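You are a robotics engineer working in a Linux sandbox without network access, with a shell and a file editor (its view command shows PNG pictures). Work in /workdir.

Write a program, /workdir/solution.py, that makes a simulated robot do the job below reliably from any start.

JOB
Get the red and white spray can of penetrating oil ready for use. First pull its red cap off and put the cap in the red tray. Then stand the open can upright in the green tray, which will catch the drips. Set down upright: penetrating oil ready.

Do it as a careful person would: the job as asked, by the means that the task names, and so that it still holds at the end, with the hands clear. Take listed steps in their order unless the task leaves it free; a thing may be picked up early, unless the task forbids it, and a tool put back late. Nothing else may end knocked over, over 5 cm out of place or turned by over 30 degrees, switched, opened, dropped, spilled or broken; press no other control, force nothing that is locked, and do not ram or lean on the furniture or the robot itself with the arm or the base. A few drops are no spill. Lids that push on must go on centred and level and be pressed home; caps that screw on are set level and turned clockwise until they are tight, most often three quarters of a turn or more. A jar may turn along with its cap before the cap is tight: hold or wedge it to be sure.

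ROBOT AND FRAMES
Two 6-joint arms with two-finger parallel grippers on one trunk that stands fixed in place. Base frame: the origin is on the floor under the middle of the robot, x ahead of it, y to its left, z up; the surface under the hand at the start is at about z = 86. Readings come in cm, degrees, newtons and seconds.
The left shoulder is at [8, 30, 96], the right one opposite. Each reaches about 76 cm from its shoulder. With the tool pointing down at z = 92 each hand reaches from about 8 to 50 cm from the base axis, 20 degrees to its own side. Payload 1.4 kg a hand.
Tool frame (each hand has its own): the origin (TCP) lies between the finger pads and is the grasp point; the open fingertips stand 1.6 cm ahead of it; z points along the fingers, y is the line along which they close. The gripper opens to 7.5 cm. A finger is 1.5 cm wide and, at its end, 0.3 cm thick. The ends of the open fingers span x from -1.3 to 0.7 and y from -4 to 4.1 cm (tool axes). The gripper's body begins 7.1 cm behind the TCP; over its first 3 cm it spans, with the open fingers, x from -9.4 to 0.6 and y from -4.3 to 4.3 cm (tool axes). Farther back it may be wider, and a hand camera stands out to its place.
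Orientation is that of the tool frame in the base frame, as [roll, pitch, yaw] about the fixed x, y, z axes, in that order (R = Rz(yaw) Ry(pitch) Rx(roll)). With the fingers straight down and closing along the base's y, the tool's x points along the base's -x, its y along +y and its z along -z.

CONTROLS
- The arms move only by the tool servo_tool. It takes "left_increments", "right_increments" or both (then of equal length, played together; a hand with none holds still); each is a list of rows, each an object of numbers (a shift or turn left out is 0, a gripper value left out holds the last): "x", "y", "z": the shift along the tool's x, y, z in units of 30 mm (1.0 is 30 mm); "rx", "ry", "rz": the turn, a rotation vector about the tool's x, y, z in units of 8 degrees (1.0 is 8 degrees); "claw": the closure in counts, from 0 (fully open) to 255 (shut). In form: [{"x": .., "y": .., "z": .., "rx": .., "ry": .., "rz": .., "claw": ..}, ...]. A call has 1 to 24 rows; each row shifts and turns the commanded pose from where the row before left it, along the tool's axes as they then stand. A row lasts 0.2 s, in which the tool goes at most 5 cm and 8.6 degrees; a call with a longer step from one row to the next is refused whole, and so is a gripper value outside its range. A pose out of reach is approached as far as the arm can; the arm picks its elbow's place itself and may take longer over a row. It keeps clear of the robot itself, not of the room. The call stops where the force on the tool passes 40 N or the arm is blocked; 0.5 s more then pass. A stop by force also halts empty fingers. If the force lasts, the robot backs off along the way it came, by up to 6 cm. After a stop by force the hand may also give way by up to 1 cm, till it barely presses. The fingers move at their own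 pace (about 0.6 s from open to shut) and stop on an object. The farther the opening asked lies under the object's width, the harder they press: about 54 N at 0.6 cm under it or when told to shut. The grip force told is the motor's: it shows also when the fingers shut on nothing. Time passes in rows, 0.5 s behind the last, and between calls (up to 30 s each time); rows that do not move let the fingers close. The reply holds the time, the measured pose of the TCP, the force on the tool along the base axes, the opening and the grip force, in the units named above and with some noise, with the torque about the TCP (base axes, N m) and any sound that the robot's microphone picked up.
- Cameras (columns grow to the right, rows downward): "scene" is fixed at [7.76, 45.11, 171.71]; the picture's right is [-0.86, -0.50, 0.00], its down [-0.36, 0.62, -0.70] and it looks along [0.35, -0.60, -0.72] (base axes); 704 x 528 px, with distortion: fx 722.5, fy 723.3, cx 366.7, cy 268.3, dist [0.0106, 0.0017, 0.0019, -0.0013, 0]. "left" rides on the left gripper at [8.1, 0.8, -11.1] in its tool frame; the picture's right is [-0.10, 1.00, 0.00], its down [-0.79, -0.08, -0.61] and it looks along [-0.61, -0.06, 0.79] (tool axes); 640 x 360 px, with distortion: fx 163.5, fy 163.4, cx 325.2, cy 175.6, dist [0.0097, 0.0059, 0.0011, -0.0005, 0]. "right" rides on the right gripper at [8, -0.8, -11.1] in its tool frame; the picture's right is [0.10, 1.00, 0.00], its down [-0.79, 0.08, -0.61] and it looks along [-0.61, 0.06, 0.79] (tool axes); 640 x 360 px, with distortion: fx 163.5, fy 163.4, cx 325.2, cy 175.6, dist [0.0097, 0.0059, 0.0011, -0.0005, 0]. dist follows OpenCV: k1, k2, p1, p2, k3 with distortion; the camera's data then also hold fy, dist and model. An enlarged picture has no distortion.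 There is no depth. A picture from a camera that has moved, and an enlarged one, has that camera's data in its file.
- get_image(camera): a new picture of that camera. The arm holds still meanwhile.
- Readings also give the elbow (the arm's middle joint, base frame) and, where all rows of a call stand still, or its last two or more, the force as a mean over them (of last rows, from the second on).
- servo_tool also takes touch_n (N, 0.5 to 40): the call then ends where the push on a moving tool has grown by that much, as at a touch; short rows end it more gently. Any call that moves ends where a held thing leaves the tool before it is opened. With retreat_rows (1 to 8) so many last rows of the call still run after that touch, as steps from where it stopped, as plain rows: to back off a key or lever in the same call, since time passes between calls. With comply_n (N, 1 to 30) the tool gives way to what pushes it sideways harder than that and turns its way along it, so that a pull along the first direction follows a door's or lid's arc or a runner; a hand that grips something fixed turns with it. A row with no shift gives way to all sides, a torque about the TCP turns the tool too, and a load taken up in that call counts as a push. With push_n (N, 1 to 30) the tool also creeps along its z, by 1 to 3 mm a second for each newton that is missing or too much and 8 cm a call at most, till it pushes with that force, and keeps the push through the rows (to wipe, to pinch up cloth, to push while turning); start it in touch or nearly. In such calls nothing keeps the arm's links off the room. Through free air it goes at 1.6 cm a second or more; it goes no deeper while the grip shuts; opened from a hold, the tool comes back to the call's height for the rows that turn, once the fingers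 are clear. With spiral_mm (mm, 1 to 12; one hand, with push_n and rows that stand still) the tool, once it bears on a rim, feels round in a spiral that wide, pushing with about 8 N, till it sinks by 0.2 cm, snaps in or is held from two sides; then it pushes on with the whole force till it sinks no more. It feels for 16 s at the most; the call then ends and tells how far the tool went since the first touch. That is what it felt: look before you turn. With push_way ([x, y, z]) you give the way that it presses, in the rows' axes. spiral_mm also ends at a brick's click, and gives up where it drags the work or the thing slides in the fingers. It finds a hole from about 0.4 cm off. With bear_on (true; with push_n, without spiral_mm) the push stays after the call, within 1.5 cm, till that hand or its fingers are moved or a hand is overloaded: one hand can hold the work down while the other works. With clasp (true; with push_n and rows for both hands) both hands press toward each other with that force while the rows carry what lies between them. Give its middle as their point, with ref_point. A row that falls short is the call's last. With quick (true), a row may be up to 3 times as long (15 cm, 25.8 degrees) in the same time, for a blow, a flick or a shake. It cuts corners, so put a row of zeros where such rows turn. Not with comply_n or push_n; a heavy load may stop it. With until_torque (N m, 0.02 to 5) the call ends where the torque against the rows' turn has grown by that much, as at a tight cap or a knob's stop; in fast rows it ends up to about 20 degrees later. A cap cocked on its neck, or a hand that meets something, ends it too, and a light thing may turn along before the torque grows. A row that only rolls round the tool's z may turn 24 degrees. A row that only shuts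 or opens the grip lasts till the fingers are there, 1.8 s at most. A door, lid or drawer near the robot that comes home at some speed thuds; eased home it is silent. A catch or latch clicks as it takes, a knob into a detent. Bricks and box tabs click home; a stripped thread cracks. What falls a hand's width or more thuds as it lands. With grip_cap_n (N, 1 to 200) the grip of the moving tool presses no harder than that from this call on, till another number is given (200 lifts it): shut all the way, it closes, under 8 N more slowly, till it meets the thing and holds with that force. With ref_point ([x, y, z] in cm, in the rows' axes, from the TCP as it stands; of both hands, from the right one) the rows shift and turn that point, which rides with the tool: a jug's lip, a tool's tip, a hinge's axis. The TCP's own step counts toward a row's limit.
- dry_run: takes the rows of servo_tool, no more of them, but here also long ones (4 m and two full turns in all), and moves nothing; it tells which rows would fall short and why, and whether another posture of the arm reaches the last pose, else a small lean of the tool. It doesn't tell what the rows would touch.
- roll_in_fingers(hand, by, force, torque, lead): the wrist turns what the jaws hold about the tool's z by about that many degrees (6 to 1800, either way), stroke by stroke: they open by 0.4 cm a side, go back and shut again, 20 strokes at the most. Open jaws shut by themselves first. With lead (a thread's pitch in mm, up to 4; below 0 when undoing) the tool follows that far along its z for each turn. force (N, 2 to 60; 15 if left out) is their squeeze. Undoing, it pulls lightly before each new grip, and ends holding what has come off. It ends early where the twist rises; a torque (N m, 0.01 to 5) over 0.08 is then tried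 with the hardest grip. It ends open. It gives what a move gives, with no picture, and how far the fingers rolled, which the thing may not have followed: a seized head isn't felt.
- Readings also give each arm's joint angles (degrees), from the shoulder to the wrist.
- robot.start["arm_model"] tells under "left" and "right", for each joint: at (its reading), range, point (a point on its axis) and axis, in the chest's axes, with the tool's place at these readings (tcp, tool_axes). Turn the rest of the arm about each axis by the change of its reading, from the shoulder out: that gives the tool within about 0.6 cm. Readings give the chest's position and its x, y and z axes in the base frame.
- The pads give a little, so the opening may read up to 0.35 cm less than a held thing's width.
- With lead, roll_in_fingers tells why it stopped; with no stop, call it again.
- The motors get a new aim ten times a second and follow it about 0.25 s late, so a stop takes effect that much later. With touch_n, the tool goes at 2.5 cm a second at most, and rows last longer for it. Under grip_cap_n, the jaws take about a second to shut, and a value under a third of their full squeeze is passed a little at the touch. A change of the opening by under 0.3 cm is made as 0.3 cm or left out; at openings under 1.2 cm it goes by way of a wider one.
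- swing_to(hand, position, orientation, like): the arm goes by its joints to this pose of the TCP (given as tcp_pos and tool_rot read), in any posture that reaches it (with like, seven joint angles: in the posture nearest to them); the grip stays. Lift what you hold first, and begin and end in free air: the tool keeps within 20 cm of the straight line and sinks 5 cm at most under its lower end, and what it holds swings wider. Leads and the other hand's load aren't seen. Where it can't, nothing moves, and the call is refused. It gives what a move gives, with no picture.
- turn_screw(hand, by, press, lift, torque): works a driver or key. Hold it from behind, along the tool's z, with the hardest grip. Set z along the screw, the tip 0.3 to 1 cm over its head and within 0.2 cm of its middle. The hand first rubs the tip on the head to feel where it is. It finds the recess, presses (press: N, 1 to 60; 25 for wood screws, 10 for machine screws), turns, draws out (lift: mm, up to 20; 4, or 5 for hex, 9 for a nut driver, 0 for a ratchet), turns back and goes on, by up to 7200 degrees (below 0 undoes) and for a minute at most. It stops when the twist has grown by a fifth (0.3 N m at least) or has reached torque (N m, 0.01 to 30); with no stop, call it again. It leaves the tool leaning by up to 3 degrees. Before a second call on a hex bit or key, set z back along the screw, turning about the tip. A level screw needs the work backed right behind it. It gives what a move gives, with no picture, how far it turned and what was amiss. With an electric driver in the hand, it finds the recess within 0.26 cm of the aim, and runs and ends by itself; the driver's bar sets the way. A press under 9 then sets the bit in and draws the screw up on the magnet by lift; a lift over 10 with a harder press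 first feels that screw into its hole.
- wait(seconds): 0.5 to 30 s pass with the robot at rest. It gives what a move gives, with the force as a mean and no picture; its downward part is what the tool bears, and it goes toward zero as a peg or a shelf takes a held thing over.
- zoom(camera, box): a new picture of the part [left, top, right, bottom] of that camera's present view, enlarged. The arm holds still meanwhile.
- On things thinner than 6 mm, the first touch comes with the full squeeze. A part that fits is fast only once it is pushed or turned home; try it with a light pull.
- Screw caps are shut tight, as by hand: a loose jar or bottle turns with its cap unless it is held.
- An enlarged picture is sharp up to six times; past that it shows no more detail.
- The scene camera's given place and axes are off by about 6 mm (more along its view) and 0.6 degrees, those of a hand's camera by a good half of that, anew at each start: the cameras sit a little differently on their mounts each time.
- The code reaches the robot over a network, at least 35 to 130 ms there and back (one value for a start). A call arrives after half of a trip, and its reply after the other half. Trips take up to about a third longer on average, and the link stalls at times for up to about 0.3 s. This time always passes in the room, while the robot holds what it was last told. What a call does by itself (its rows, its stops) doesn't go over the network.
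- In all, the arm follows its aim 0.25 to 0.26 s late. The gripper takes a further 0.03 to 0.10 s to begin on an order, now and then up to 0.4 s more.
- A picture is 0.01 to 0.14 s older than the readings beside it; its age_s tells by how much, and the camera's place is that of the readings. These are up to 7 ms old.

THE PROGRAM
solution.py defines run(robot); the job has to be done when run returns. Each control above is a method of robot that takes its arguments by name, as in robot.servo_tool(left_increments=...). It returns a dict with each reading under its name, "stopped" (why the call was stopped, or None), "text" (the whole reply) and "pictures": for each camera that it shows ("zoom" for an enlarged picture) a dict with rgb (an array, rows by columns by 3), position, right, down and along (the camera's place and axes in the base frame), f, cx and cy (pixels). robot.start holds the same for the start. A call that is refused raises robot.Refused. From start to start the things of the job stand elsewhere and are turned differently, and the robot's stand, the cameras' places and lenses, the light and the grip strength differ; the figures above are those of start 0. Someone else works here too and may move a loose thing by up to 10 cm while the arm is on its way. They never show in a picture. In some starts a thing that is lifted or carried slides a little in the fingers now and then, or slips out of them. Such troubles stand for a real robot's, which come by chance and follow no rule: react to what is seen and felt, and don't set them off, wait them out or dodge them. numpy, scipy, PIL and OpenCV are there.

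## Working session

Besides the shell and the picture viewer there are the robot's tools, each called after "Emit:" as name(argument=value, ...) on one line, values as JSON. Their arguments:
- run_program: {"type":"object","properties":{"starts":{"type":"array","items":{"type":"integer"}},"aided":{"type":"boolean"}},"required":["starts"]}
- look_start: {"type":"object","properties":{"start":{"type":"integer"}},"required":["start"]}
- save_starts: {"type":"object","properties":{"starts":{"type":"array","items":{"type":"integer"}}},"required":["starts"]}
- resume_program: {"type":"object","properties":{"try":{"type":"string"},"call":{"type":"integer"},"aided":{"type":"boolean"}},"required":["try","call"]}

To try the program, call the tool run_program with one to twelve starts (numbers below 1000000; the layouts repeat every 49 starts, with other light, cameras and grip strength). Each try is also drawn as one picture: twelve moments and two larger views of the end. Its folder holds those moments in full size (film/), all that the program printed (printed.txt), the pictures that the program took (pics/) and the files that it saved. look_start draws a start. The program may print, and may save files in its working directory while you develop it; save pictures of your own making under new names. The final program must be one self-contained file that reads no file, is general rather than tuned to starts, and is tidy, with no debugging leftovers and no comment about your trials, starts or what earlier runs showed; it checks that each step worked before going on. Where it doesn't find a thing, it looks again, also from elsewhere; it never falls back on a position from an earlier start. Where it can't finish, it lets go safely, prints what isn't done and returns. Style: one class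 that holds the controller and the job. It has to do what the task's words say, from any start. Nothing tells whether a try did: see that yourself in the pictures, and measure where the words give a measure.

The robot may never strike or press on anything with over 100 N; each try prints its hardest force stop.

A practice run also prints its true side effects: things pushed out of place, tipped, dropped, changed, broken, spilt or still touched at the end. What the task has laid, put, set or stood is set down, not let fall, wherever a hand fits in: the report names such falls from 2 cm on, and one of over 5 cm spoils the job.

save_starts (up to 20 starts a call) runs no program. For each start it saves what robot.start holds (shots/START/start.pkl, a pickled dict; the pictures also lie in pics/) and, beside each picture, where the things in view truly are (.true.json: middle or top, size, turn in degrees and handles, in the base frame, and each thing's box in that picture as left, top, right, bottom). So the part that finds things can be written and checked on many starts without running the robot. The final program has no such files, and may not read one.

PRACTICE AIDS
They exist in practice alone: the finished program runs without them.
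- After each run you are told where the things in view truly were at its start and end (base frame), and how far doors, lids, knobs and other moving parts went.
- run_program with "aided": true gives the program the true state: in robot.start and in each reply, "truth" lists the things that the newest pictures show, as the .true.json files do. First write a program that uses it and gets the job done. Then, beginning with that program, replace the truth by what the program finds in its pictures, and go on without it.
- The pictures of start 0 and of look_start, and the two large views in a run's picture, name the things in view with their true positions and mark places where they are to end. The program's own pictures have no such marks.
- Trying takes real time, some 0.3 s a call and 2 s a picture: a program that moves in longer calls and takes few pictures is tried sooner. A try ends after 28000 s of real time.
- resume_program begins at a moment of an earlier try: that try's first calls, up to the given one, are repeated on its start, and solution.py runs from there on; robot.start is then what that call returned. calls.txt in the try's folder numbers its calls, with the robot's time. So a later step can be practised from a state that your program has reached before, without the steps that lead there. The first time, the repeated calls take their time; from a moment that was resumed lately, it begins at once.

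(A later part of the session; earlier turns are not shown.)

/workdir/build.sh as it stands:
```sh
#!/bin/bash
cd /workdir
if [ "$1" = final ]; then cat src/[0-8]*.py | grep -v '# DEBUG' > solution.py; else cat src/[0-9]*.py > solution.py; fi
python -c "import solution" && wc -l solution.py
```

View /workdir/v/s41.png

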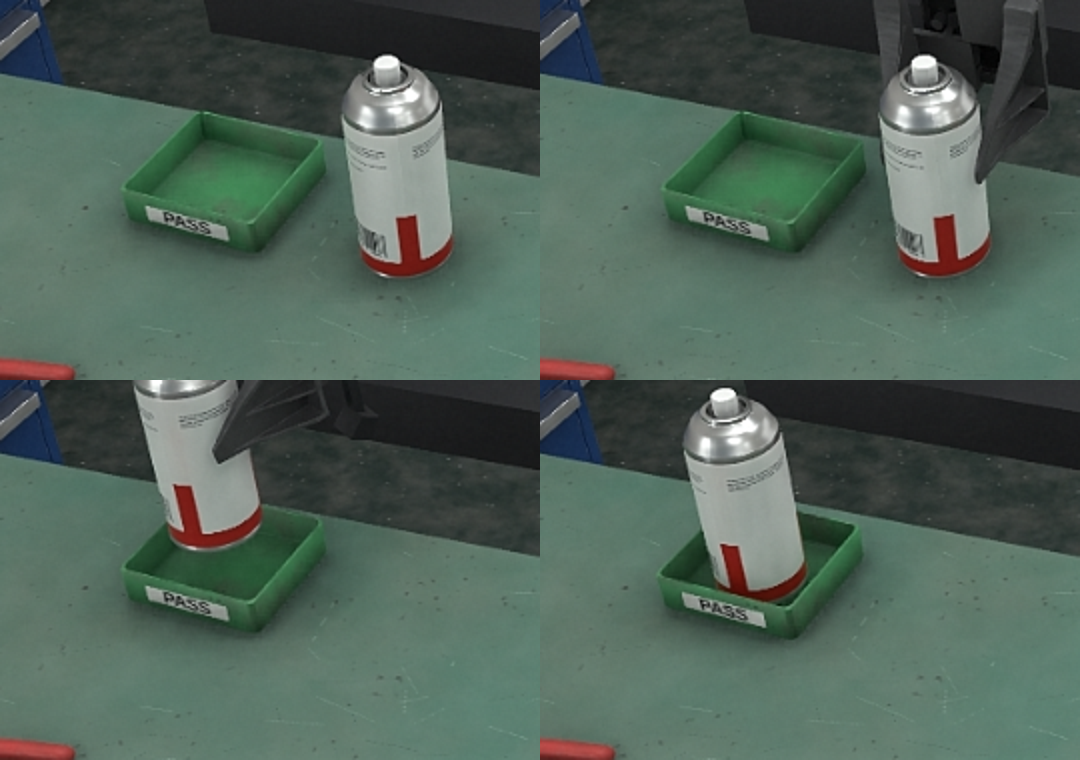

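```bash
cd /workdir && n=$(grep -n "SETBACK" runs/030_start41/log.txt | head -1 | cut -d: -f1); sed -n "$((n-16)),$((n+26))p" runs/030_start41/log.txt | cut -c1-230; echo ...; tail -22 runs/030_start41/log.txt | cut -c1-200
```

```text
  67.0 c56 l [ 46.73   3.38 101.4 ] h-87 p37 r-2 F[-0.  1.  1.] gap 6.52 g31  
  68.2 c57 l [ 46.77   3.35 101.46] h-87 p37 r-2 e[ 0.04 -0.03 -0.94] L[-0.18  0.05  0.94] F[-7.  2. -6.] gap 6.52 g31  
  69.4 c58 l [ 46.82   3.4  101.54] h-87 p38 r-2 e[ 0.09  0.02 -0.92] L[-0.27  0.03  1.86] F[-8.  1. -8.] gap 6.52 g31  
  70.7 c59 r [47.07  2.7  94.03] h93 p8 r-2 e[0.14 0.04 1.26] L[-0.66 -0.29 -4.31] F[-5. -2. 15.] gap 6.52 g54  
  71.9 c60 l [ 46.83   3.53 101.6 ] h-87 p38 r-2 e[ 0.1   0.15 -0.96] L[-0.37 -0.13  2.8 ] F[ 3. -2. -4.] gap 6.52 g31  
  73.1 c61 l [ 46.83   3.52 101.63] h-87 p38 r-2 e[ 0.1   0.14 -0.97] L[-0.47 -0.27  3.77] F[ 2. -1. -7.] gap 6.52 g30  
  74.3 c62 l [ 46.79   3.49 101.78] h-87 p38 r-3 e[ 0.06  0.11 -0.85] L[-0.53 -0.38  4.62] F[ -5.   1. -12.] gap 6.52 g31  
  75.6 c63 r [47.04  2.75 94.04] h94 p7 r-2 e[0.11 0.09 1.2 ] L[-0.73 -0.41 -5.62] F[-5. -4. 19.] gap 6.52 g54  ['heard: pop']
  76.8 c64 l [ 46.42   3.27 107.41] h-87 p36 r-2 e[-0.31 -0.11  0.82] L[-0.09  0.37 -0.01] F[-6.  1. -4.] gap 6.52 g31  
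  76.8 pulled in 6 steps
  78.0 c65 l [ 46.73   3.38 106.99] h-87 p37 r-2 e[0.   0.   0.09] L[-0.09  0.37 -0.1 ] F[-4.  1. -2.] gap 6.52 g31  
  79.8 c66 l [ 46.81   3.39 106.87] h-87 p37 r-2 L[-0.17  0.36  0.02] F[-2.  0. -1.] gap 6.52 g18  
  81.8 c67 r [47.12  2.81 94.14] h93 p8 r-2 L[-0.09 -0.06 -0.1 ] F[-3. -1.  0.] gap 6.52 g54  
  81.8   #21 left cap [ 46.66   3.01 103.92] up [ 1.5 -0.1] seen 0.87 score None err [ 0.26  0.41 -0.58] tilt 2
  81.8 grip left: red 0.92 moved [ 0.04 -0.06 -0.12]
  85.3 c69 l [ 46.14  14.29 106.26] h-87 p38 r-3 e[-0.01 -0.07 -0.64] L[-0.16  0.43  0.66] F[-3.  0.  0.] gap 3.53 g0  ['heard: thud', 'stopped in row 8 (left hand): the held thing left the tool; the commanded pose is now the meas
  85.3 SETBACK the left hand has lost its load
  87.1 c70 l [ 46.12  14.29 106.27] h-87 p38 r-3 F[-3. -1. -1.] gap 7.49 g0  
  88.1 c71 l [ 45.96  14.35 107.15] h-87 p38 r-3 e[-0.13 -0.44 -1.32] F[-3. -1. -1.] gap 7.49 g0  ['left hand out of reach, approached as far as the arm can: row 2 (row 2: joint 4 at its end (1 is at the shoulder); short by 0.8 cm
  89.0 c72 l [ 46.03  14.46 107.13] h-87 p38 r-3 e[-0.06 -0.33 -1.34] F[ 0. -1. -0.] gap 7.49 g0  ['left hand out of reach, approached as far as the arm can: row 2 (row 2: joint 4 at its end (1 is at the shoulder); short by 0.9 cm
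  89.8 c73 l [ 45.97  14.52 107.28] h-87 p38 r-3 e[-0.12 -0.27 -1.19] F[-2. -1. -3.] gap 7.49 g0  ['left hand out of reach, approached as far as the arm can: row 1 (row 1: joint 4 at its end (1 is at the shoulder); short by 0.6 cm
  90.8 c74 l [ 45.98  14.73 107.32] h-86 p38 r-3 e[ 0.04 -3.06 -2.15] F[-0. -0. -2.] gap 7.49 g0  ['left hand out of reach, approached as far as the arm can: row 2 (row 2: joint 4 at its end (1 is at the shoulder); short by 1.1 cm
  91.8 c75 l [ 45.98  14.96 107.57] h-86 p38 r-2 e[ 0.04 -2.83 -1.9 ] F[ 6. -0.  3.] gap 7.49 g0  ['left hand out of reach, approached as far as the arm can: row 2 (row 2: joint 4 at its end (1 is at the shoulder); short by 0.9 cm
  92.8 c76 l [ 45.95  15.23 107.57] h-86 p38 r-2 e[ 0.01 -2.56 -1.9 ] F[-1. -2. -3.] gap 7.49 g0  ['left hand out of reach, approached as far as the arm can: row 2 (row 2: joint 4 at its end (1 is at the shoulder); short by 0.9 cm
  93.5 c77 l [ 45.77  15.85 107.76] h-85 p37 r-2 e[ 0.16 -8.43 -5.01] F[-0. -1. -2.] gap 7.49 g0  ['left hand out of reach, approached as far as the arm can: row 1 (row 1: joint 4 at its end (1 is at the shoulder); short by 1.0 cm
  94.3 c78 l [ 45.71  16.1  107.76] h-85 p37 r-2 e[ 0.1  -8.18 -5.01] F[ 5. -1.  1.] gap 7.49 g0  ['left hand out of reach, approached as far as the arm can: row 1 (row 1: joint 4 at its end (1 is at the shoulder); short by 1.2 cm
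  95.2 c79 l [ 45.62  16.33 107.9 ] h-85 p37 r-1 e[ 0.01 -7.95 -4.87] F[-0. -0. -2.] gap 7.49 g0  ['left hand out of reach, approached as far as the arm can: row 1 (row 1: joint 4 at its end (1 is at the shoulder); short by 1.2 cm
  99.5 c80 l [ 26.16  31.98 104.43] h-0 p44 r-0 e[ 0.16 -0.02  0.43] F[1. 1. 1.] gap 7.49 g0  
 100.9 c81 r [47.3   2.92 93.96] h93 p9 r-1 e[-0.13 -0.06  1.05] L[-0.05  0.04 -1.12] F[-4. -2.  2.] gap 6.52 g54  
 102.1 c82 r [47.31  2.92 94.  ] h93 p9 r-1 L[-0.01  0.   -0.04] F[-1. -0. -1.] gap 6.52 g54  
 103.3 c83 r [47.43  2.98 94.11] h93 p9 r-1 F[ 1. -0.  1.] gap 7.49 g0  
 104.7 c84 r [47.2   2.56 95.34] h92 p9 r1 e[-0.25  0.08 -0.97] F[-1.  2. -2.] gap 7.49 g0  
 105.8 c85 r [47.55  2.56 96.22] h93 p9 r-0 e[ 0.1   0.08 -0.09] F[ 2.  1. -1.] gap 7.49 g0  
 107.6 c86 r [47.79 -0.46 97.75] h93 p9 r-1 e[0.2  0.06 0.44] F[ 4.  2. -0.] gap 7.49 g0  
 109.2 c87 r [ 47.43  -7.1  101.26] h94 p24 r-1 e[-0.46 -0.09  0.65] F[-5.  2. -1.] gap 7.49 g0  
 114.2 c88 r [ 26.18 -31.83 103.72] h-0 p45 r-0 e[ 0.18  0.17 -0.28] F[-1.  0. -4.] gap 7.49 g0  
 114.2   #22 scene open can [45.91  2.88 86.  ] up [-0.  0.] seen 0.79 score 1.0 err [-0.89 -0.22  0.  ]
 114.2   #22 scene red [50.44 30.71 86.  ] up [-0.  0.] seen 0.96 score 1.0 err [-0.46 -0.09 -0.  ]
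 114.2   #22 scene green [ 41.29 -25.56  86.  ] up [ 0. -0.] seen 0.99 score 1.0 err [-1.21 -0.66 -0.  ]
 114.2   #22 scene cap [46.31 13.46 86.  ] up [0. 0.] seen 1.00 score 1.0 err [-0.69 -0.14 -0.  ]
 114.2 survey capped False stowed False stood False [ 4.61 28.45  0.  ]
 114.2 fetch cap pitch 42.0 heading -40.0 score 0.79
 117.2 c90 l [ 39.64  19.82 101.32] h-39 p44 r-3 e[-0.57  0.39 -0.46] F[-3.  0. -2.] gap 7.49 g0  
...
 180.5 c153 r [ 42.87 -25.08  97.87] h35 p9 r-2 e[-0.25 -0.11  0.32] L[ 0.45 -0.19  1.65] F[ 1. -1. -2.] gap 6.52 g54  
 181.8 c154 r [ 43.22 -24.96  96.67] h35 p9 r-3 e[0.1  0.01 0.  ] L[ 0.35 -0.2   1.65] F[-1. -1. -0.] gap 6.52 g54  
 183.2 c155 r [ 43.02 -24.95  95.45] h35 p9 r-3 e[-0.1   0.02 -0.02] L[ 0.45 -0.21  1.67] F[-0. -1.  0.] gap 6.52 g54  
 184.6 c156 r [ 43.17 -25.03  94.24] h35 p10 r-2 e[ 0.05 -0.06 -0.01] L[ 0.39 -0.15  1.68] F[ 0.  0. -0.] gap 6.52 g54  
 186.0 c157 r [ 43.52 -24.98  94.2 ] h35 p8 r-4 e[ 0.4  -0.01  1.16] L[-0.01 -0.13  0.52] F[-0. -0.  3.] gap 6.52 g54  
 187.3 c158 r [ 43.5  -24.99  94.18] h35 p7 r-4 e[ 0.38 -0.02  1.18] L[-0.39 -0.11 -0.66] F[-1.  0.  4.] gap 6.52 g54  
 188.7 c159 r [ 43.57 -24.86  94.15] h35 p7 r-4 e[0.45 0.11 1.17] L[-0.84 -0.22 -1.83] F[-2.  1.  2.] gap 6.52 g54  
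 190.1 c160 r [ 43.64 -24.78  94.17] h36 p8 r-4 L[-0.07 -0.08 -0.02] F[-1. -2. -2.] gap 6.52 g54  
 190.1 set down error [0.88 0.15 0.03]
 191.5 c161 r [ 43.64 -24.73  94.19] h36 p8 r-4 F[ 1. -2. -1.] gap 7.49 g0  
 192.8 c162 r [ 43.3  -24.85  96.11] h35 p8 r-4 e[ 0.07  0.17 -0.28] F[ 0.  0. -5.] gap 7.49 g0  
 194.6 c163 r [ 41.17 -26.85  97.81] h36 p8 r-4 e[ 0.38 -0.08  0.42] F[4. 0. 0.] gap 7.49 g0  
 196.2 c164 r [ 35.33 -30.51 100.3 ] h36 p25 r0 e[-0.18  0.04 -0.39] F[ 0.  3. -2.] gap 7.49 g0  
 196.2 travel over
 197.8 c165 r [ 35.11 -30.42 109.74] h36 p25 r0 e[-0.22  0.09  0.14] F[-1.  2. -3.] gap 7.49 g0  
 200.4 c166 r [ 26.23 -32.27 109.51] h0 p45 r-0 e[ 0.23 -0.27 -0.09] F[ 0. -2. -3.] gap 7.49 g0  
 201.5 c167 r [ 25.69 -31.99 104.33] h-0 p45 r0 e[-0.31  0.01  0.33] F[ 0. -3.  4.] gap 7.49 g0  
 201.5   #50 scene open can [ 41.86 -25.66  86.  ] up [-0. -0.] seen 0.64 score 0.82 err [-1.64 -0.86 -0.4 ]
 201.5   #50 scene red [50.86 30.66 86.  ] up [-0.  0.] seen 0.96 score 1.0 err [-0.44 -0.14 -0.  ]
 201.5   #50 scene green [ 41.8  -25.34  86.  ] up [ 0. -0.] seen 0.75 score 0.4 err [-1.2  -0.74 -0.  ]
 201.5 filled 0.42
 201.5 survey capped False stowed True stood True [ 0.06 -0.32  0.  ]
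```

View /workdir/runs/030_start41/film.png

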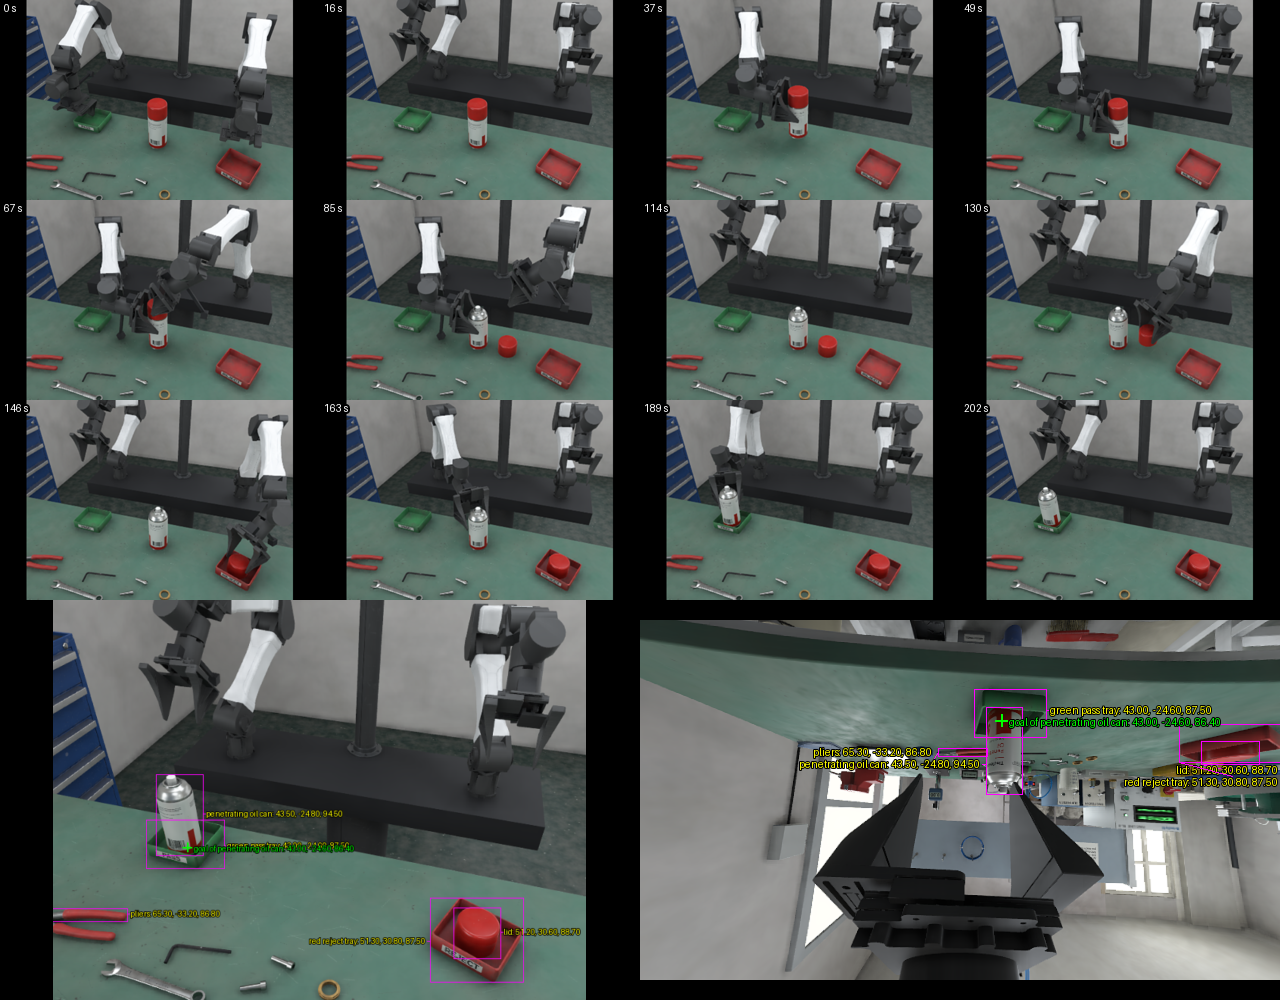

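```bash
cd /workdir && ./build.sh final && cmp solution.py solution_final_029.py && echo same && python -c "
L=[0,1,4,6,7,10,12,16,17,19,20,21]+list(range(23,40))+[42]
print([l+49*(200+7*i) for i,l in enumerate(L)])"
```

```text
1062 solution.py
same
[9800, 10144, 10490, 10835, 11179, 11525, 11870, 12217, 12561, 12906, 13250, 13594, 13939, 14283, 14627, 14971, 15315, 15659, 16003, 16347, 16691, 17035, 17379, 17723, 18067, 18411, 18755, 19099, 19443, 19789]
```

Emit:
run_program(starts=[9800,10144,10490,10835,11179,11525,11870,12217,12561,12906])

```text
start 9800: the program ran to its end; ended at 140 s after 111 calls; force stops 0; side effects: none; picture: runs/031_start9800/film.png
truly, at the start (base frame, cm): penetrating oil can middle [48.4, -11.3, 94.1], turned 100.0 degrees; reject tray top [46.0, 9.6, 86.4], turned 173.0 degrees; good tray top [49.9, -26.7, 86.4], turned 72.0 degrees; green pass tray middle [49.9, -26.7, 87.5], turned 72.0 degrees; red reject tray middle [46.0, 9.6, 87.5], turned 173.0 degrees; lid middle [48.4, -11.3, 101.3], turned 100.0 degrees; pliers middle [70.3, -38.2, 86.8], turned -80.0 degrees; hex key middle [71.0, -15.0, 86.2], turned -82.0 degrees; yellow clip tray middle [75.0, 42.0, 87.5], turned -90.0 degrees; insulating tape middle [72.0, -51.0, 86.9], turned -90.0 degrees; spanner middle [77.0, -19.0, 86.4], turned -94.0 degrees; scorched ring middle [71.0, 6.0, 86.3], turned -90.0 degrees; socket screw middle [68.5, -2.1, 86.5], turned -102.0 degrees; steel setting disc middle [80.0, -40.0, 86.5], turned -90.0 degrees; socket screw middle [73.7, -4.6, 86.5], turned -66.0 degrees; scorched ring middle [76.0, 4.8, 86.3], turned -90.0 degrees
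truly, at the end (base frame, cm): penetrating oil can middle [50.8, -26.8, 94.5], turned 90.0 degrees; reject tray top [46.2, 9.3, 86.4], turned 173.0 degrees; good tray top [50.3, -26.6, 86.4], turned 72.0 degrees; green pass tray middle [50.3, -26.6, 87.5], turned 72.0 degrees; lid middle [46.3, 9.2, 88.7], turned 146.0 degrees; red reject tray middle [46.2, 9.3, 87.5], turned 173.0 degrees
Penetrating oil ready.

start 10144: the program ran to its end; ended at 156 s after 123 calls; force stops 0; side effects: none; picture: runs/031_start10144/film.png
truly, at the start (base frame, cm): penetrating oil can middle [52.0, 0.2, 94.1], turned 165.0 degrees; reject tray top [54.0, 33.4, 86.4], turned -128.0 degrees; good tray top [39.3, -12.1, 86.4], turned 176.0 degrees; red reject tray middle [54.0, 33.4, 87.5], turned -128.0 degrees; green pass tray middle [39.3, -12.1, 87.5], turned 176.0 degrees; pliers middle [60.3, -28.2, 86.8], turned -80.0 degrees; insulating tape middle [62.0, -41.0, 86.9], turned -90.0 degrees; scorched ring middle [61.0, 16.0, 86.3], turned -90.0 degrees; socket screw middle [58.5, 7.9, 86.5], turned -102.0 degrees; spring clip middle [61.5, 49.6, 86.6], turned -85.0 degrees; scorched ring middle [66.0, 14.8, 86.3], turned -90.0 degrees; steel setting disc middle [70.0, -30.0, 86.5], turned -90.0 degrees; spring clip middle [63.2, 49.8, 86.6], turned 88.0 degrees; hex key middle [61.0, -5.0, 86.2], turned -82.0 degrees; spring clip middle [65.0, 50.0, 86.6], turned -92.0 degrees; spring clip middle [61.4, 54.5, 86.6], turned 91.0 degrees
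truly, at the end (base frame, cm): penetrating oil can middle [40.0, -11.7, 94.5], turned -136.0 degrees; reject tray top [54.4, 33.1, 86.4], turned -128.0 degrees; good tray top [39.5, -11.6, 86.4], turned 175.0 degrees; green pass tray middle [39.5, -11.6, 87.5], turned 175.0 degrees; lid middle [54.6, 33.0, 88.7], turned -68.0 degrees; red reject tray middle [54.4, 33.1, 87.5], turned -128.0 degrees; pliers middle [60.3, -28.2, 86.8], turned -80.0 degrees; insulating tape middle [62.0, -41.0, 86.9], turned -90.0 degrees; scorched ring middle [61.0, 16.0, 86.3], turned -90.0 degrees; spring clip middle [61.5, 49.6, 86.6], turned -85.0 degrees; socket screw middle [58.5, 7.9, 86.5], turned -102.0 degrees
truly, parts that move: parts scale tare button slides from 0 (shut) to 2 (open) mm: -0 at the start, -0 to -0 on the way, -0 at the end; gauge plunger slides from 0 (shut) to 40 (open) mm: -0 at the start, -0 to -0 on the way, -0 at the end; blue release sleeve slides from 0 (shut) to 5 (open) mm: -0 at the start, -0 to -0 on the way, -0 at the end; hand valve lever turns from -20 (shut) to 20 (open) degrees: -20 at the start, -20 to -20 on the way, -20 at the end
Penetrating oil ready.

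start 10490: the program ran to its end; ended at 139 s after 117 calls; force stops 0; side effects: none; picture: runs/031_start10490/film.png
truly, at the start (base frame, cm): penetrating oil can middle [43.1, 2.8, 94.1], turned 140.0 degrees; reject tray top [53.7, 26.6, 86.4], turned 162.0 degrees; good tray top [45.9, -21.7, 86.4], turned 171.0 degrees; red reject tray middle [53.7, 26.6, 87.5], turned 162.0 degrees; green pass tray middle [45.9, -21.7, 87.5], turned 171.0 degrees; scorched ring middle [61.0, 16.0, 86.3], turned -90.0 degrees; socket screw middle [58.5, 7.9, 86.5], turned -102.0 degrees; pliers middle [60.3, -28.2, 86.8], turned -80.0 degrees; spring clip middle [61.5, 49.6, 86.6], turned -85.0 degrees; lid middle [43.1, 2.8, 101.3], turned 140.0 degrees; scorched ring middle [66.0, 14.8, 86.3], turned -90.0 degrees; spring clip middle [63.2, 49.8, 86.6], turned 88.0 degrees; spring clip middle [65.0, 50.0, 86.6], turned -92.0 degrees; spring clip middle [61.4, 54.5, 86.6], turned 91.0 degrees; insulating tape middle [62.0, -41.0, 86.9], turned -90.0 degrees; yellow clip tray middle [65.0, 52.0, 87.5], turned -90.0 degrees
truly, at the end (base frame, cm): penetrating oil can middle [46.6, -21.6, 94.5], turned 119.0 degrees; reject tray top [53.9, 26.4, 86.4], turned 162.0 degrees; good tray top [46.2, -21.5, 86.4], turned 171.0 degrees; green pass tray middle [46.2, -21.5, 87.5], turned 171.0 degrees; lid middle [54.1, 25.9, 88.7], turned -169.0 degrees; red reject tray middle [53.9, 26.4, 87.5], turned 162.0 degrees; pliers middle [60.3, -28.2, 86.8], turned -80.0 degrees; insulating tape middle [62.0, -41.0, 86.9], turned -90.0 degrees; scorched ring middle [61.0, 16.0, 86.3], turned -90.0 degrees; spring clip middle [61.5, 49.6, 86.6], turned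 -85.0 degrees; socket screw middle [58.5, 7.9, 86.5], turned -102.0 degrees; spring clip middle [63.2, 49.8, 86.6], turned 88.0 degrees
truly, parts that move: parts scale tare button slides from 0 (shut) to 2 (open) mm: -0 at the start, -0 to -0 on the way, -0 at the end; hand valve lever turns from -20 (shut) to 20 (open) degrees: -20 at the start, -20 to -20 on the way, -20 at the end; throttle knob turns from -90 (shut) to 90 (open) degrees: 90 at the start, 90 to 90 on the way, 90 at the end; gauge plunger slides from 0 (shut) to 40 (open) mm: -0 at the start, -0 to -0 on the way, -0 at the end
Penetrating oil ready.

start 10835: the program ran to its end; ended at 139 s after 114 calls; force stops 0; side effects: none; picture: runs/031_start10835/film.png
truly, at the start (base frame, cm): penetrating oil can middle [56.4, 10.3, 94.1], turned 90.0 degrees; reject tray top [43.4, 26.7, 86.4], turned 28.0 degrees; good tray top [50.0, -5.0, 86.4], turned 21.0 degrees; red reject tray middle [43.4, 26.7, 87.5], turned 28.0 degrees; pliers middle [65.3, -28.2, 86.8], turned -80.0 degrees; green pass tray middle [50.0, -5.0, 87.5], turned 21.0 degrees; lid middle [56.4, 10.3, 101.3], turned 90.0 degrees; insulating tape middle [67.0, -41.0, 86.9], turned -90.0 degrees; scorched ring middle [66.0, 16.0, 86.3], turned -90.0 degrees; socket screw middle [63.5, 7.9, 86.5], turned -102.0 degrees; hex key middle [66.0, -5.0, 86.2], turned -82.0 degrees; scorched ring middle [71.0, 14.8, 86.3], turned -90.0 degrees; steel setting disc middle [75.0, -30.0, 86.5], turned -90.0 degrees; spring clip middle [70.0, 50.0, 86.6], turned -92.0 degrees; yellow clip tray middle [70.0, 52.0, 87.5], turned -90.0 degrees; spring clip middle [68.2, 54.5, 86.6], turned -89.0 degrees
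truly, at the end (base frame, cm): penetrating oil can middle [50.5, -4.9, 94.5], turned 135.0 degrees; reject tray top [44.0, 26.3, 86.4], turned 28.0 degrees; lid middle [43.9, 25.4, 88.7], turned -174.0 degrees; red reject tray middle [44.0, 26.3, 87.5], turned 28.0 degrees; green pass tray middle [50.1, -4.8, 87.5], turned 21.0 degrees; pliers middle [65.3, -28.2, 86.8], turned -80.0 degrees
truly, parts that move: parts scale tare button slides from 0 (shut) to 2 (open) mm: -0 at the start, -0 to -0 on the way, -0 at the end
Penetrating oil ready.

start 11179: the program ran to its end; ended at 155 s after 127 calls; force stops 0; side effects: none; picture: runs/031_start11179/film.png
truly, at the start (base frame, cm): penetrating oil can middle [59.7, -12.2, 94.1], turned -57.0 degrees; reject tray top [50.7, 12.8, 86.4], turned -106.0 degrees; good tray top [51.3, -28.1, 86.4], turned 135.0 degrees; green pass tray middle [51.3, -28.1, 87.5], turned 135.0 degrees; red reject tray middle [50.7, 12.8, 87.5], turned -106.0 degrees; lid middle [59.7, -12.2, 101.3], turned -57.0 degrees; pliers middle [70.3, -38.2, 86.8], turned -80.0 degrees; hex key middle [71.0, -15.0, 86.2], turned -82.0 degrees; yellow clip tray middle [75.0, 42.0, 87.5], turned -90.0 degrees; insulating tape middle [72.0, -51.0, 86.9], turned -90.0 degrees; spanner middle [77.0, -19.0, 86.4], turned -94.0 degrees; scorched ring middle [71.0, 6.0, 86.3], turned -90.0 degrees; socket screw middle [68.5, -2.1, 86.5], turned -102.0 degrees; steel setting disc middle [80.0, -40.0, 86.5], turned -90.0 degrees; socket screw middle [73.7, -4.6, 86.5], turned -66.0 degrees; scorched ring middle [76.0, 4.8, 86.3], turned -90.0 degrees
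truly, at the end (base frame, cm): penetrating oil can middle [52.0, -28.8, 94.5], turned -40.0 degrees; reject tray top [51.0, 12.3, 86.4], turned -105.0 degrees; good tray top [51.7, -28.1, 86.4], turned 135.0 degrees; green pass tray middle [51.7, -28.1, 87.5], turned 135.0 degrees; lid middle [51.6, 12.1, 88.7], turned 13.0 degrees; red reject tray middle [51.0, 12.3, 87.5], turned -105.0 degrees
Penetrating oil ready.

start 11525: the program ran to its end; ended at 293 s after 208 calls; force stops 0; side effects: lube tipped; lube on the floor; lube was dropped, not set down; picture: runs/031_start11525/film.png
truly, at the start (base frame, cm): penetrating oil can middle [45.2, 0.3, 94.1], turned 146.0 degrees; reject tray top [45.2, 20.1, 86.4], turned -154.0 degrees; good tray top [55.7, -23.3, 86.4], turned -114.0 degrees; red reject tray middle [45.2, 20.1, 87.5], turned -154.0 degrees; green pass tray middle [55.7, -23.3, 87.5], turned -114.0 degrees; pliers middle [70.3, -33.2, 86.8], turned -80.0 degrees; lid middle [45.2, 0.3, 101.3], turned 146.0 degrees; spring clip middle [71.5, 44.6, 86.6], turned -85.0 degrees; hex key middle [71.0, -10.0, 86.2], turned -82.0 degrees; insulating tape middle [72.0, -46.0, 86.9], turned -90.0 degrees; spring clip middle [73.2, 44.8, 86.6], turned 88.0 degrees; scorched ring middle [71.0, 11.0, 86.3], turned -90.0 degrees; spring clip middle [71.4, 49.5, 86.6], turned 91.0 degrees; spring clip middle [75.0, 45.0, 86.6], turned -92.0 degrees; spring clip middle [73.2, 49.5, 86.6], turned -89.0 degrees; yellow clip tray middle [75.0, 47.0, 87.5], turned -90.0 degrees
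truly, at the end (base frame, cm): penetrating oil can middle [24.4, -27.9, 3.3], turned 142.0 degrees; reject tray top [45.5, 19.8, 86.4], turned -155.0 degrees; good tray top [55.7, -23.3, 86.4], turned -114.0 degrees; lid middle [45.9, 20.8, 88.7], turned -180.0 degrees; red reject tray middle [45.5, 19.8, 87.5], turned -155.0 degrees; green pass tray middle [55.7, -23.3, 87.5], turned -114.0 degrees
truly, parts that move: blue release sleeve slides from 0 (shut) to 5 (open) mm: -0 at the start, -0 to -0 on the way, -0 at the end; hand valve lever turns from -20 (shut) to 20 (open) degrees: -20 at the start, -20 to -20 on the way, -20 at the end
Setback: the right hand has lost its load.
Setback: the open can is not where it was.
Setback: the open can has been moved.
Setback: the open can is not where it was.
Setback: the open can has been moved.
Setback: the open can has been moved.
Setback: the open can is not where it was.
Setback: the open can is not where it was.
Setback: the open can has been moved.
Setback: the open can is not where it was.
Not done: the can does not stand in the green tray.

start 11870: the program ran to its end; ended at 150 s after 121 calls; force stops 0; side effects: none; picture: runs/031_start11870/film.png
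truly, at the start (base frame, cm): penetrating oil can middle [48.9, 8.7, 94.1], turned -10.0 degrees; reject tray top [54.2, 26.9, 86.4], turned -24.0 degrees; good tray top [45.9, -3.8, 86.4], turned 103.0 degrees; red reject tray middle [54.2, 26.9, 87.5], turned -24.0 degrees; pliers middle [60.3, -28.2, 86.8], turned -80.0 degrees; scorched ring middle [61.0, 16.0, 86.3], turned -90.0 degrees; lid middle [48.9, 8.7, 101.3], turned -10.0 degrees; green pass tray middle [45.9, -3.8, 87.5], turned 103.0 degrees; socket screw middle [58.5, 7.9, 86.5], turned -102.0 degrees; spring clip middle [61.5, 49.6, 86.6], turned -85.0 degrees; scorched ring middle [66.0, 14.8, 86.3], turned -90.0 degrees; spring clip middle [63.2, 49.8, 86.6], turned 88.0 degrees; hex key middle [61.0, -5.0, 86.2], turned -82.0 degrees; spring clip middle [65.0, 50.0, 86.6], turned -92.0 degrees; spring clip middle [61.4, 54.5, 86.6], turned 91.0 degrees; socket screw middle [67.2, 9.8, 86.5], turned -21.0 degrees
truly, at the end (base frame, cm): penetrating oil can middle [46.5, -3.5, 94.5], turned 49.0 degrees; reject tray top [54.4, 26.7, 86.4], turned -24.0 degrees; good tray top [46.2, -3.4, 86.4], turned 103.0 degrees; lid middle [54.3, 26.3, 88.7], turned 89.0 degrees; red reject tray middle [54.4, 26.7, 87.5], turned -24.0 degrees; pliers middle [60.3, -28.2, 86.8], turned -80.0 degrees; green pass tray middle [46.2, -3.4, 87.5], turned 103.0 degrees; insulating tape middle [62.0, -41.0, 86.9], turned -90.0 degrees; scorched ring middle [61.0, 16.0, 86.3], turned -90.0 degrees; spring clip middle [61.5, 49.6, 86.6], turned -85.0 degrees; socket screw middle [58.5, 7.9, 86.5], turned -102.0 degrees; spring clip middle [63.2, 49.8, 86.6], turned 88.0 degrees; spring clip middle [61.4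, 54.5, 86.6], turned 91.0 degrees
truly, parts that move: parts scale tare button slides from 0 (shut) to 2 (open) mm: -0 at the start, -0 to -0 on the way, -0 at the end; gauge plunger slides from 0 (shut) to 40 (open) mm: -0 at the start, -0 to -0 on the way, -0 at the end; blue release sleeve slides from 0 (shut) to 5 (open) mm: -0 at the start, -0 to -0 on the way, -0 at the end
Penetrating oil ready.

start 12217: the program ran to its end; ended at 184 s after 161 calls; force stops 0; side effects: none; picture: runs/031_start12217/film.png
truly, at the start (base frame, cm): penetrating oil can middle [52.3, -10.9, 94.1], turned 117.0 degrees; reject tray top [37.9, 13.4, 86.4], turned 109.0 degrees; good tray top [47.7, -29.1, 86.4], turned 7.0 degrees; red reject tray middle [37.9, 13.4, 87.5], turned 109.0 degrees; green pass tray middle [47.7, -29.1, 87.5], turned 7.0 degrees; scorched ring middle [61.0, 11.0, 86.3], turned -90.0 degrees; pliers middle [60.3, -33.2, 86.8], turned -80.0 degrees; yellow clip tray middle [65.0, 47.0, 87.5], turned -90.0 degrees; lid middle [52.3, -10.9, 101.3], turned 117.0 degrees; socket screw middle [58.5, 2.9, 86.5], turned -102.0 degrees; spring clip middle [66.8, 49.2, 86.6], turned 91.0 degrees; scorched ring middle [66.0, 9.8, 86.3], turned -90.0 degrees; hex key middle [61.0, -10.0, 86.2], turned -82.0 degrees; spring clip middle [68.6, 49.7, 86.6], turned -88.0 degrees; insulating tape middle [62.0, -46.0, 86.9], turned -90.0 degrees; socket screw middle [67.2, 4.8, 86.5], turned -21.0 degrees
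truly, at the end (base frame, cm): penetrating oil can middle [48.5, -29.4, 94.5], turned 134.0 degrees; reject tray top [38.2, 13.1, 86.4], turned 109.0 degrees; good tray top [47.9, -29.1, 86.4], turned 7.0 degrees; lid middle [38.3, 13.2, 88.7], turned -160.0 degrees; green pass tray middle [47.9, -29.1, 87.5], turned 7.0 degrees; red reject tray middle [38.2, 13.1, 87.5], turned 109.0 degrees; pliers middle [60.3, -33.2, 86.8], turned -80.0 degrees; insulating tape middle [62.0, -46.0, 86.9], turned -90.0 degrees; hex key middle [61.0, -10.0, 86.2], turned -82.0 degrees; scorched ring middle [61.0, 11.0, 86.3], turned -90.0 degrees
truly, parts that move: gauge plunger slides from 0 (shut) to 40 (open) mm: -0 at the start, -0 to -0 on the way, -0 at the end; throttle knob turns from -90 (shut) to 90 (open) degrees: 90 at the start, 90 to 90 on the way, 90 at the end
Setback: the load has slid in the right hand.
Penetrating oil ready.

start 12561: the program ran to its end; ended at 137 s after 113 calls; force stops 0; side effects: none; picture: runs/031_start12561/film.png
truly, at the start (base frame, cm): penetrating oil can middle [42.2, 2.7, 94.1], turned -126.0 degrees; reject tray top [53.7, 22.4, 86.4], turned -162.0 degrees; good tray top [50.3, -23.3, 86.4], turned -107.0 degrees; green pass tray middle [50.3, -23.3, 87.5], turned -107.0 degrees; red reject tray middle [53.7, 22.4, 87.5], turned -162.0 degrees; pliers middle [65.3, -38.2, 86.8], turned -80.0 degrees; hex key middle [66.0, -15.0, 86.2], turned -82.0 degrees; lid middle [42.2, 2.7, 101.3], turned -126.0 degrees; yellow clip tray middle [70.0, 42.0, 87.5], turned -90.0 degrees; spanner middle [72.0, -19.0, 86.4], turned -94.0 degrees; insulating tape middle [67.0, -51.0, 86.9], turned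 -90.0 degrees; scorched ring middle [66.0, 6.0, 86.3], turned -90.0 degrees; steel setting disc middle [75.0, -40.0, 86.5], turned -90.0 degrees; socket screw middle [63.5, -2.1, 86.5], turned -102.0 degrees; socket screw middle [68.7, -4.6, 86.5], turned -66.0 degrees; scorched ring middle [71.0, 4.8, 86.3], turned -90.0 degrees
truly, at the end (base frame, cm): penetrating oil can middle [51.0, -23.4, 94.5], turned -161.0 degrees; reject tray top [53.9, 22.2, 86.4], turned -162.0 degrees; good tray top [50.6, -23.1, 86.4], turned -107.0 degrees; green pass tray middle [50.6, -23.1, 87.5], turned -107.0 degrees; lid middle [53.7, 22.0, 88.7], turned -96.0 degrees; red reject tray middle [53.9, 22.2, 87.5], turned -162.0 degrees; pliers middle [65.3, -38.2, 86.8], turned -80.0 degrees
Penetrating oil ready.

start 12906: the program ran to its end; ended at 145 s after 120 calls; force stops 0; side effects: none; picture: runs/031_start12906/film.png
truly, at the start (base frame, cm): penetrating oil can middle [53.5, -8.1, 94.1], turned 30.0 degrees; reject tray top [52.4, 30.8, 86.4], turned -25.0 degrees; good tray top [67.0, -17.5, 86.4], turned 178.0 degrees; red reject tray middle [52.4, 30.8, 87.5], turned -25.0 degrees; lid middle [53.5, -8.1, 101.3], turned 30.0 degrees; green pass tray middle [67.0, -17.5, 87.5], turned 178.0 degrees; pliers middle [75.3, -33.2, 86.8], turned -80.0 degrees; spring clip middle [76.5, 44.6, 86.6], turned -85.0 degrees; hex key middle [76.0, -10.0, 86.2], turned -82.0 degrees; insulating tape middle [77.0, -46.0, 86.9], turned -90.0 degrees; scorched ring middle [76.0, 11.0, 86.3], turned -90.0 degrees; spring clip middle [76.4, 49.5, 86.6], turned 91.0 degrees; spring clip middle [80.0, 45.0, 86.6], turned -92.0 degrees; socket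 screw middle [73.5, 2.9, 86.5], turned -102.0 degrees; spring clip middle [78.2, 49.5, 86.6], turned -89.0 degrees; yellow clip tray middle [80.0, 47.0, 87.5], turned -90.0 degrees
truly, at the end (base frame, cm): penetrating oil can middle [66.9, -17.8, 94.5], turned 20.0 degrees; reject tray top [52.7, 30.5, 86.4], turned -24.0 degrees; lid middle [52.9, 30.1, 88.7], turned 82.0 degrees; red reject tray middle [52.7, 30.5, 87.5], turned -24.0 degrees
truly, parts that move: hand valve lever turns from -20 (shut) to 20 (open) degrees: -20 at the start, -20 to -20 on the way, -20 at the end; throttle knob turns from -90 (shut) to 90 (open) degrees: 90 at the start, 90 to 90 on the way, 90 at the end
Penetrating oil ready.
```

View /workdir/runs/031_start11525/film.png

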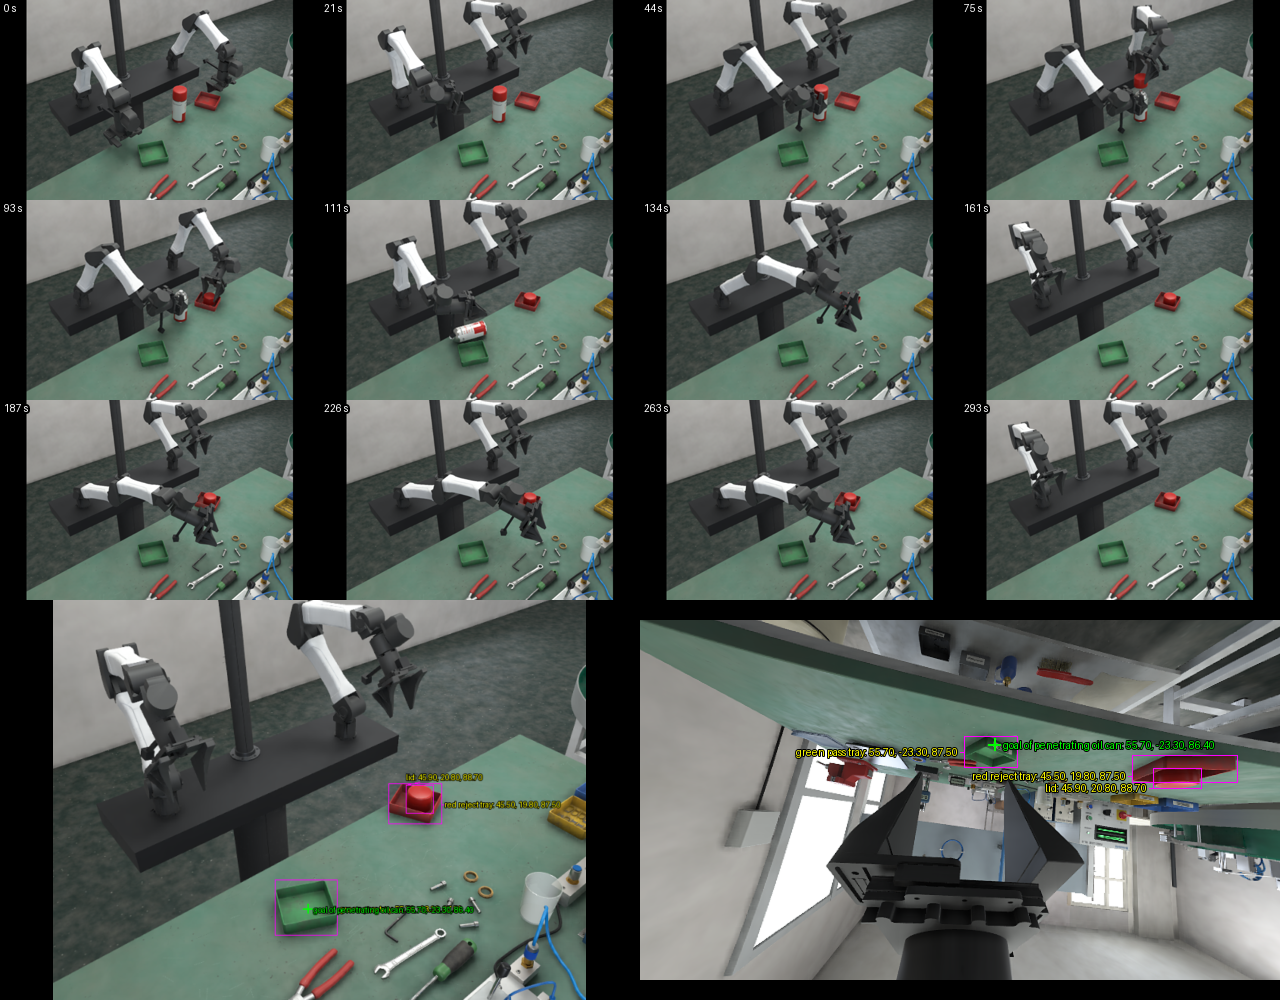

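```bash
cd /workdir && ls runs/031_start11525/pics | grep png | tr '\n' ' '; echo; sed -n '80,112p' runs/031_start11525/calls.txt | tr '\n' ';'; cat runs/031_start11525/pics/$(ls runs/031_start11525/pics | grep right.json | sed -n 12p) | head -c 600
```

```text
000_left.png 000_right.png 000_scene.png 004_zoom.png 009_zoom.png 011_scene.png 013_scene.png 014_right.png 016_right.png 018_right.png 021_right.png 023_right.png 025_right.png 027_scene.png 030_right.png 034_right.png 045_right.png 046_scene.png 052_left.png 054_left.png 056_left.png 059_left.png 061_left.png 063_left.png 073_left.png 076_scene.png 078_left.png 080_left.png 089_left.png 097_scene.png 100_right.png 102_right.png 111_scene.png 113_scene.png 114_right.png 123_scene.png 127_scene.png 128_right.png 130_right.png 139_scene.png 141_scene.png 142_right.png 152_scene.png 156_scene.png 157_right.png 159_right.png 168_scene.png 172_scene.png 173_right.png 175_right.png 183_scene.png 186_scene.png 187_right.png 194_scene.png 198_scene.png 199_right.png 206_scene.png 210_scene.png 211_right.png 213_right.png 219_scene.png 221_scene.png 222_right.png 230_scene.png 
80 100.5 s servo_tool;81 104.5 s servo_tool;82 104.6 s get_image;83 106.3 s servo_tool;84 107.5 s servo_tool;85 107.6 s get_image;86 109.7 s servo_tool;87 109.8 s get_image;88 111.4 s servo_tool;89 113.0 s servo_tool;90 114.5 s servo_tool;91 116.3 s servo_tool;92 118.0 s servo_tool;93 121.6 s servo_tool;94 121.7 s get_image;95 127.0 s servo_tool;96 127.2 s get_image;97 127.6 s get_image;98 128.9 s servo_tool;99 130.3 s servo_tool;100 131.1 s servo_tool;101 132.6 s servo_tool;102 134.2 s servo_tool;103 135.6 s servo_tool;104 139.8 s servo_tool;105 140.0 s get_image;106 145.4 s servo_tool;107 146.2 s servo_tool;108 147.0 s servo_tool;109 147.1 s get_image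;110 147.5 s get_image;111 148.6 s servo_tool;112 148.7 s get_image;{"position": [46.54, -19.18, 94.22], "right": [-0.9914, 0.1288, -0.0237], "down": [-0.0825, -0.4735, 0.8769], "along": [0.1018, 0.8714, 0.4801], "f": 163.5, "cx": 325.2, "cy": 175.6, "fy": 163.4, "dist": [0.0097, 0.0059, 0.0011, -0.0005, 0], "model": "radial", "age_s": 0.107}
```

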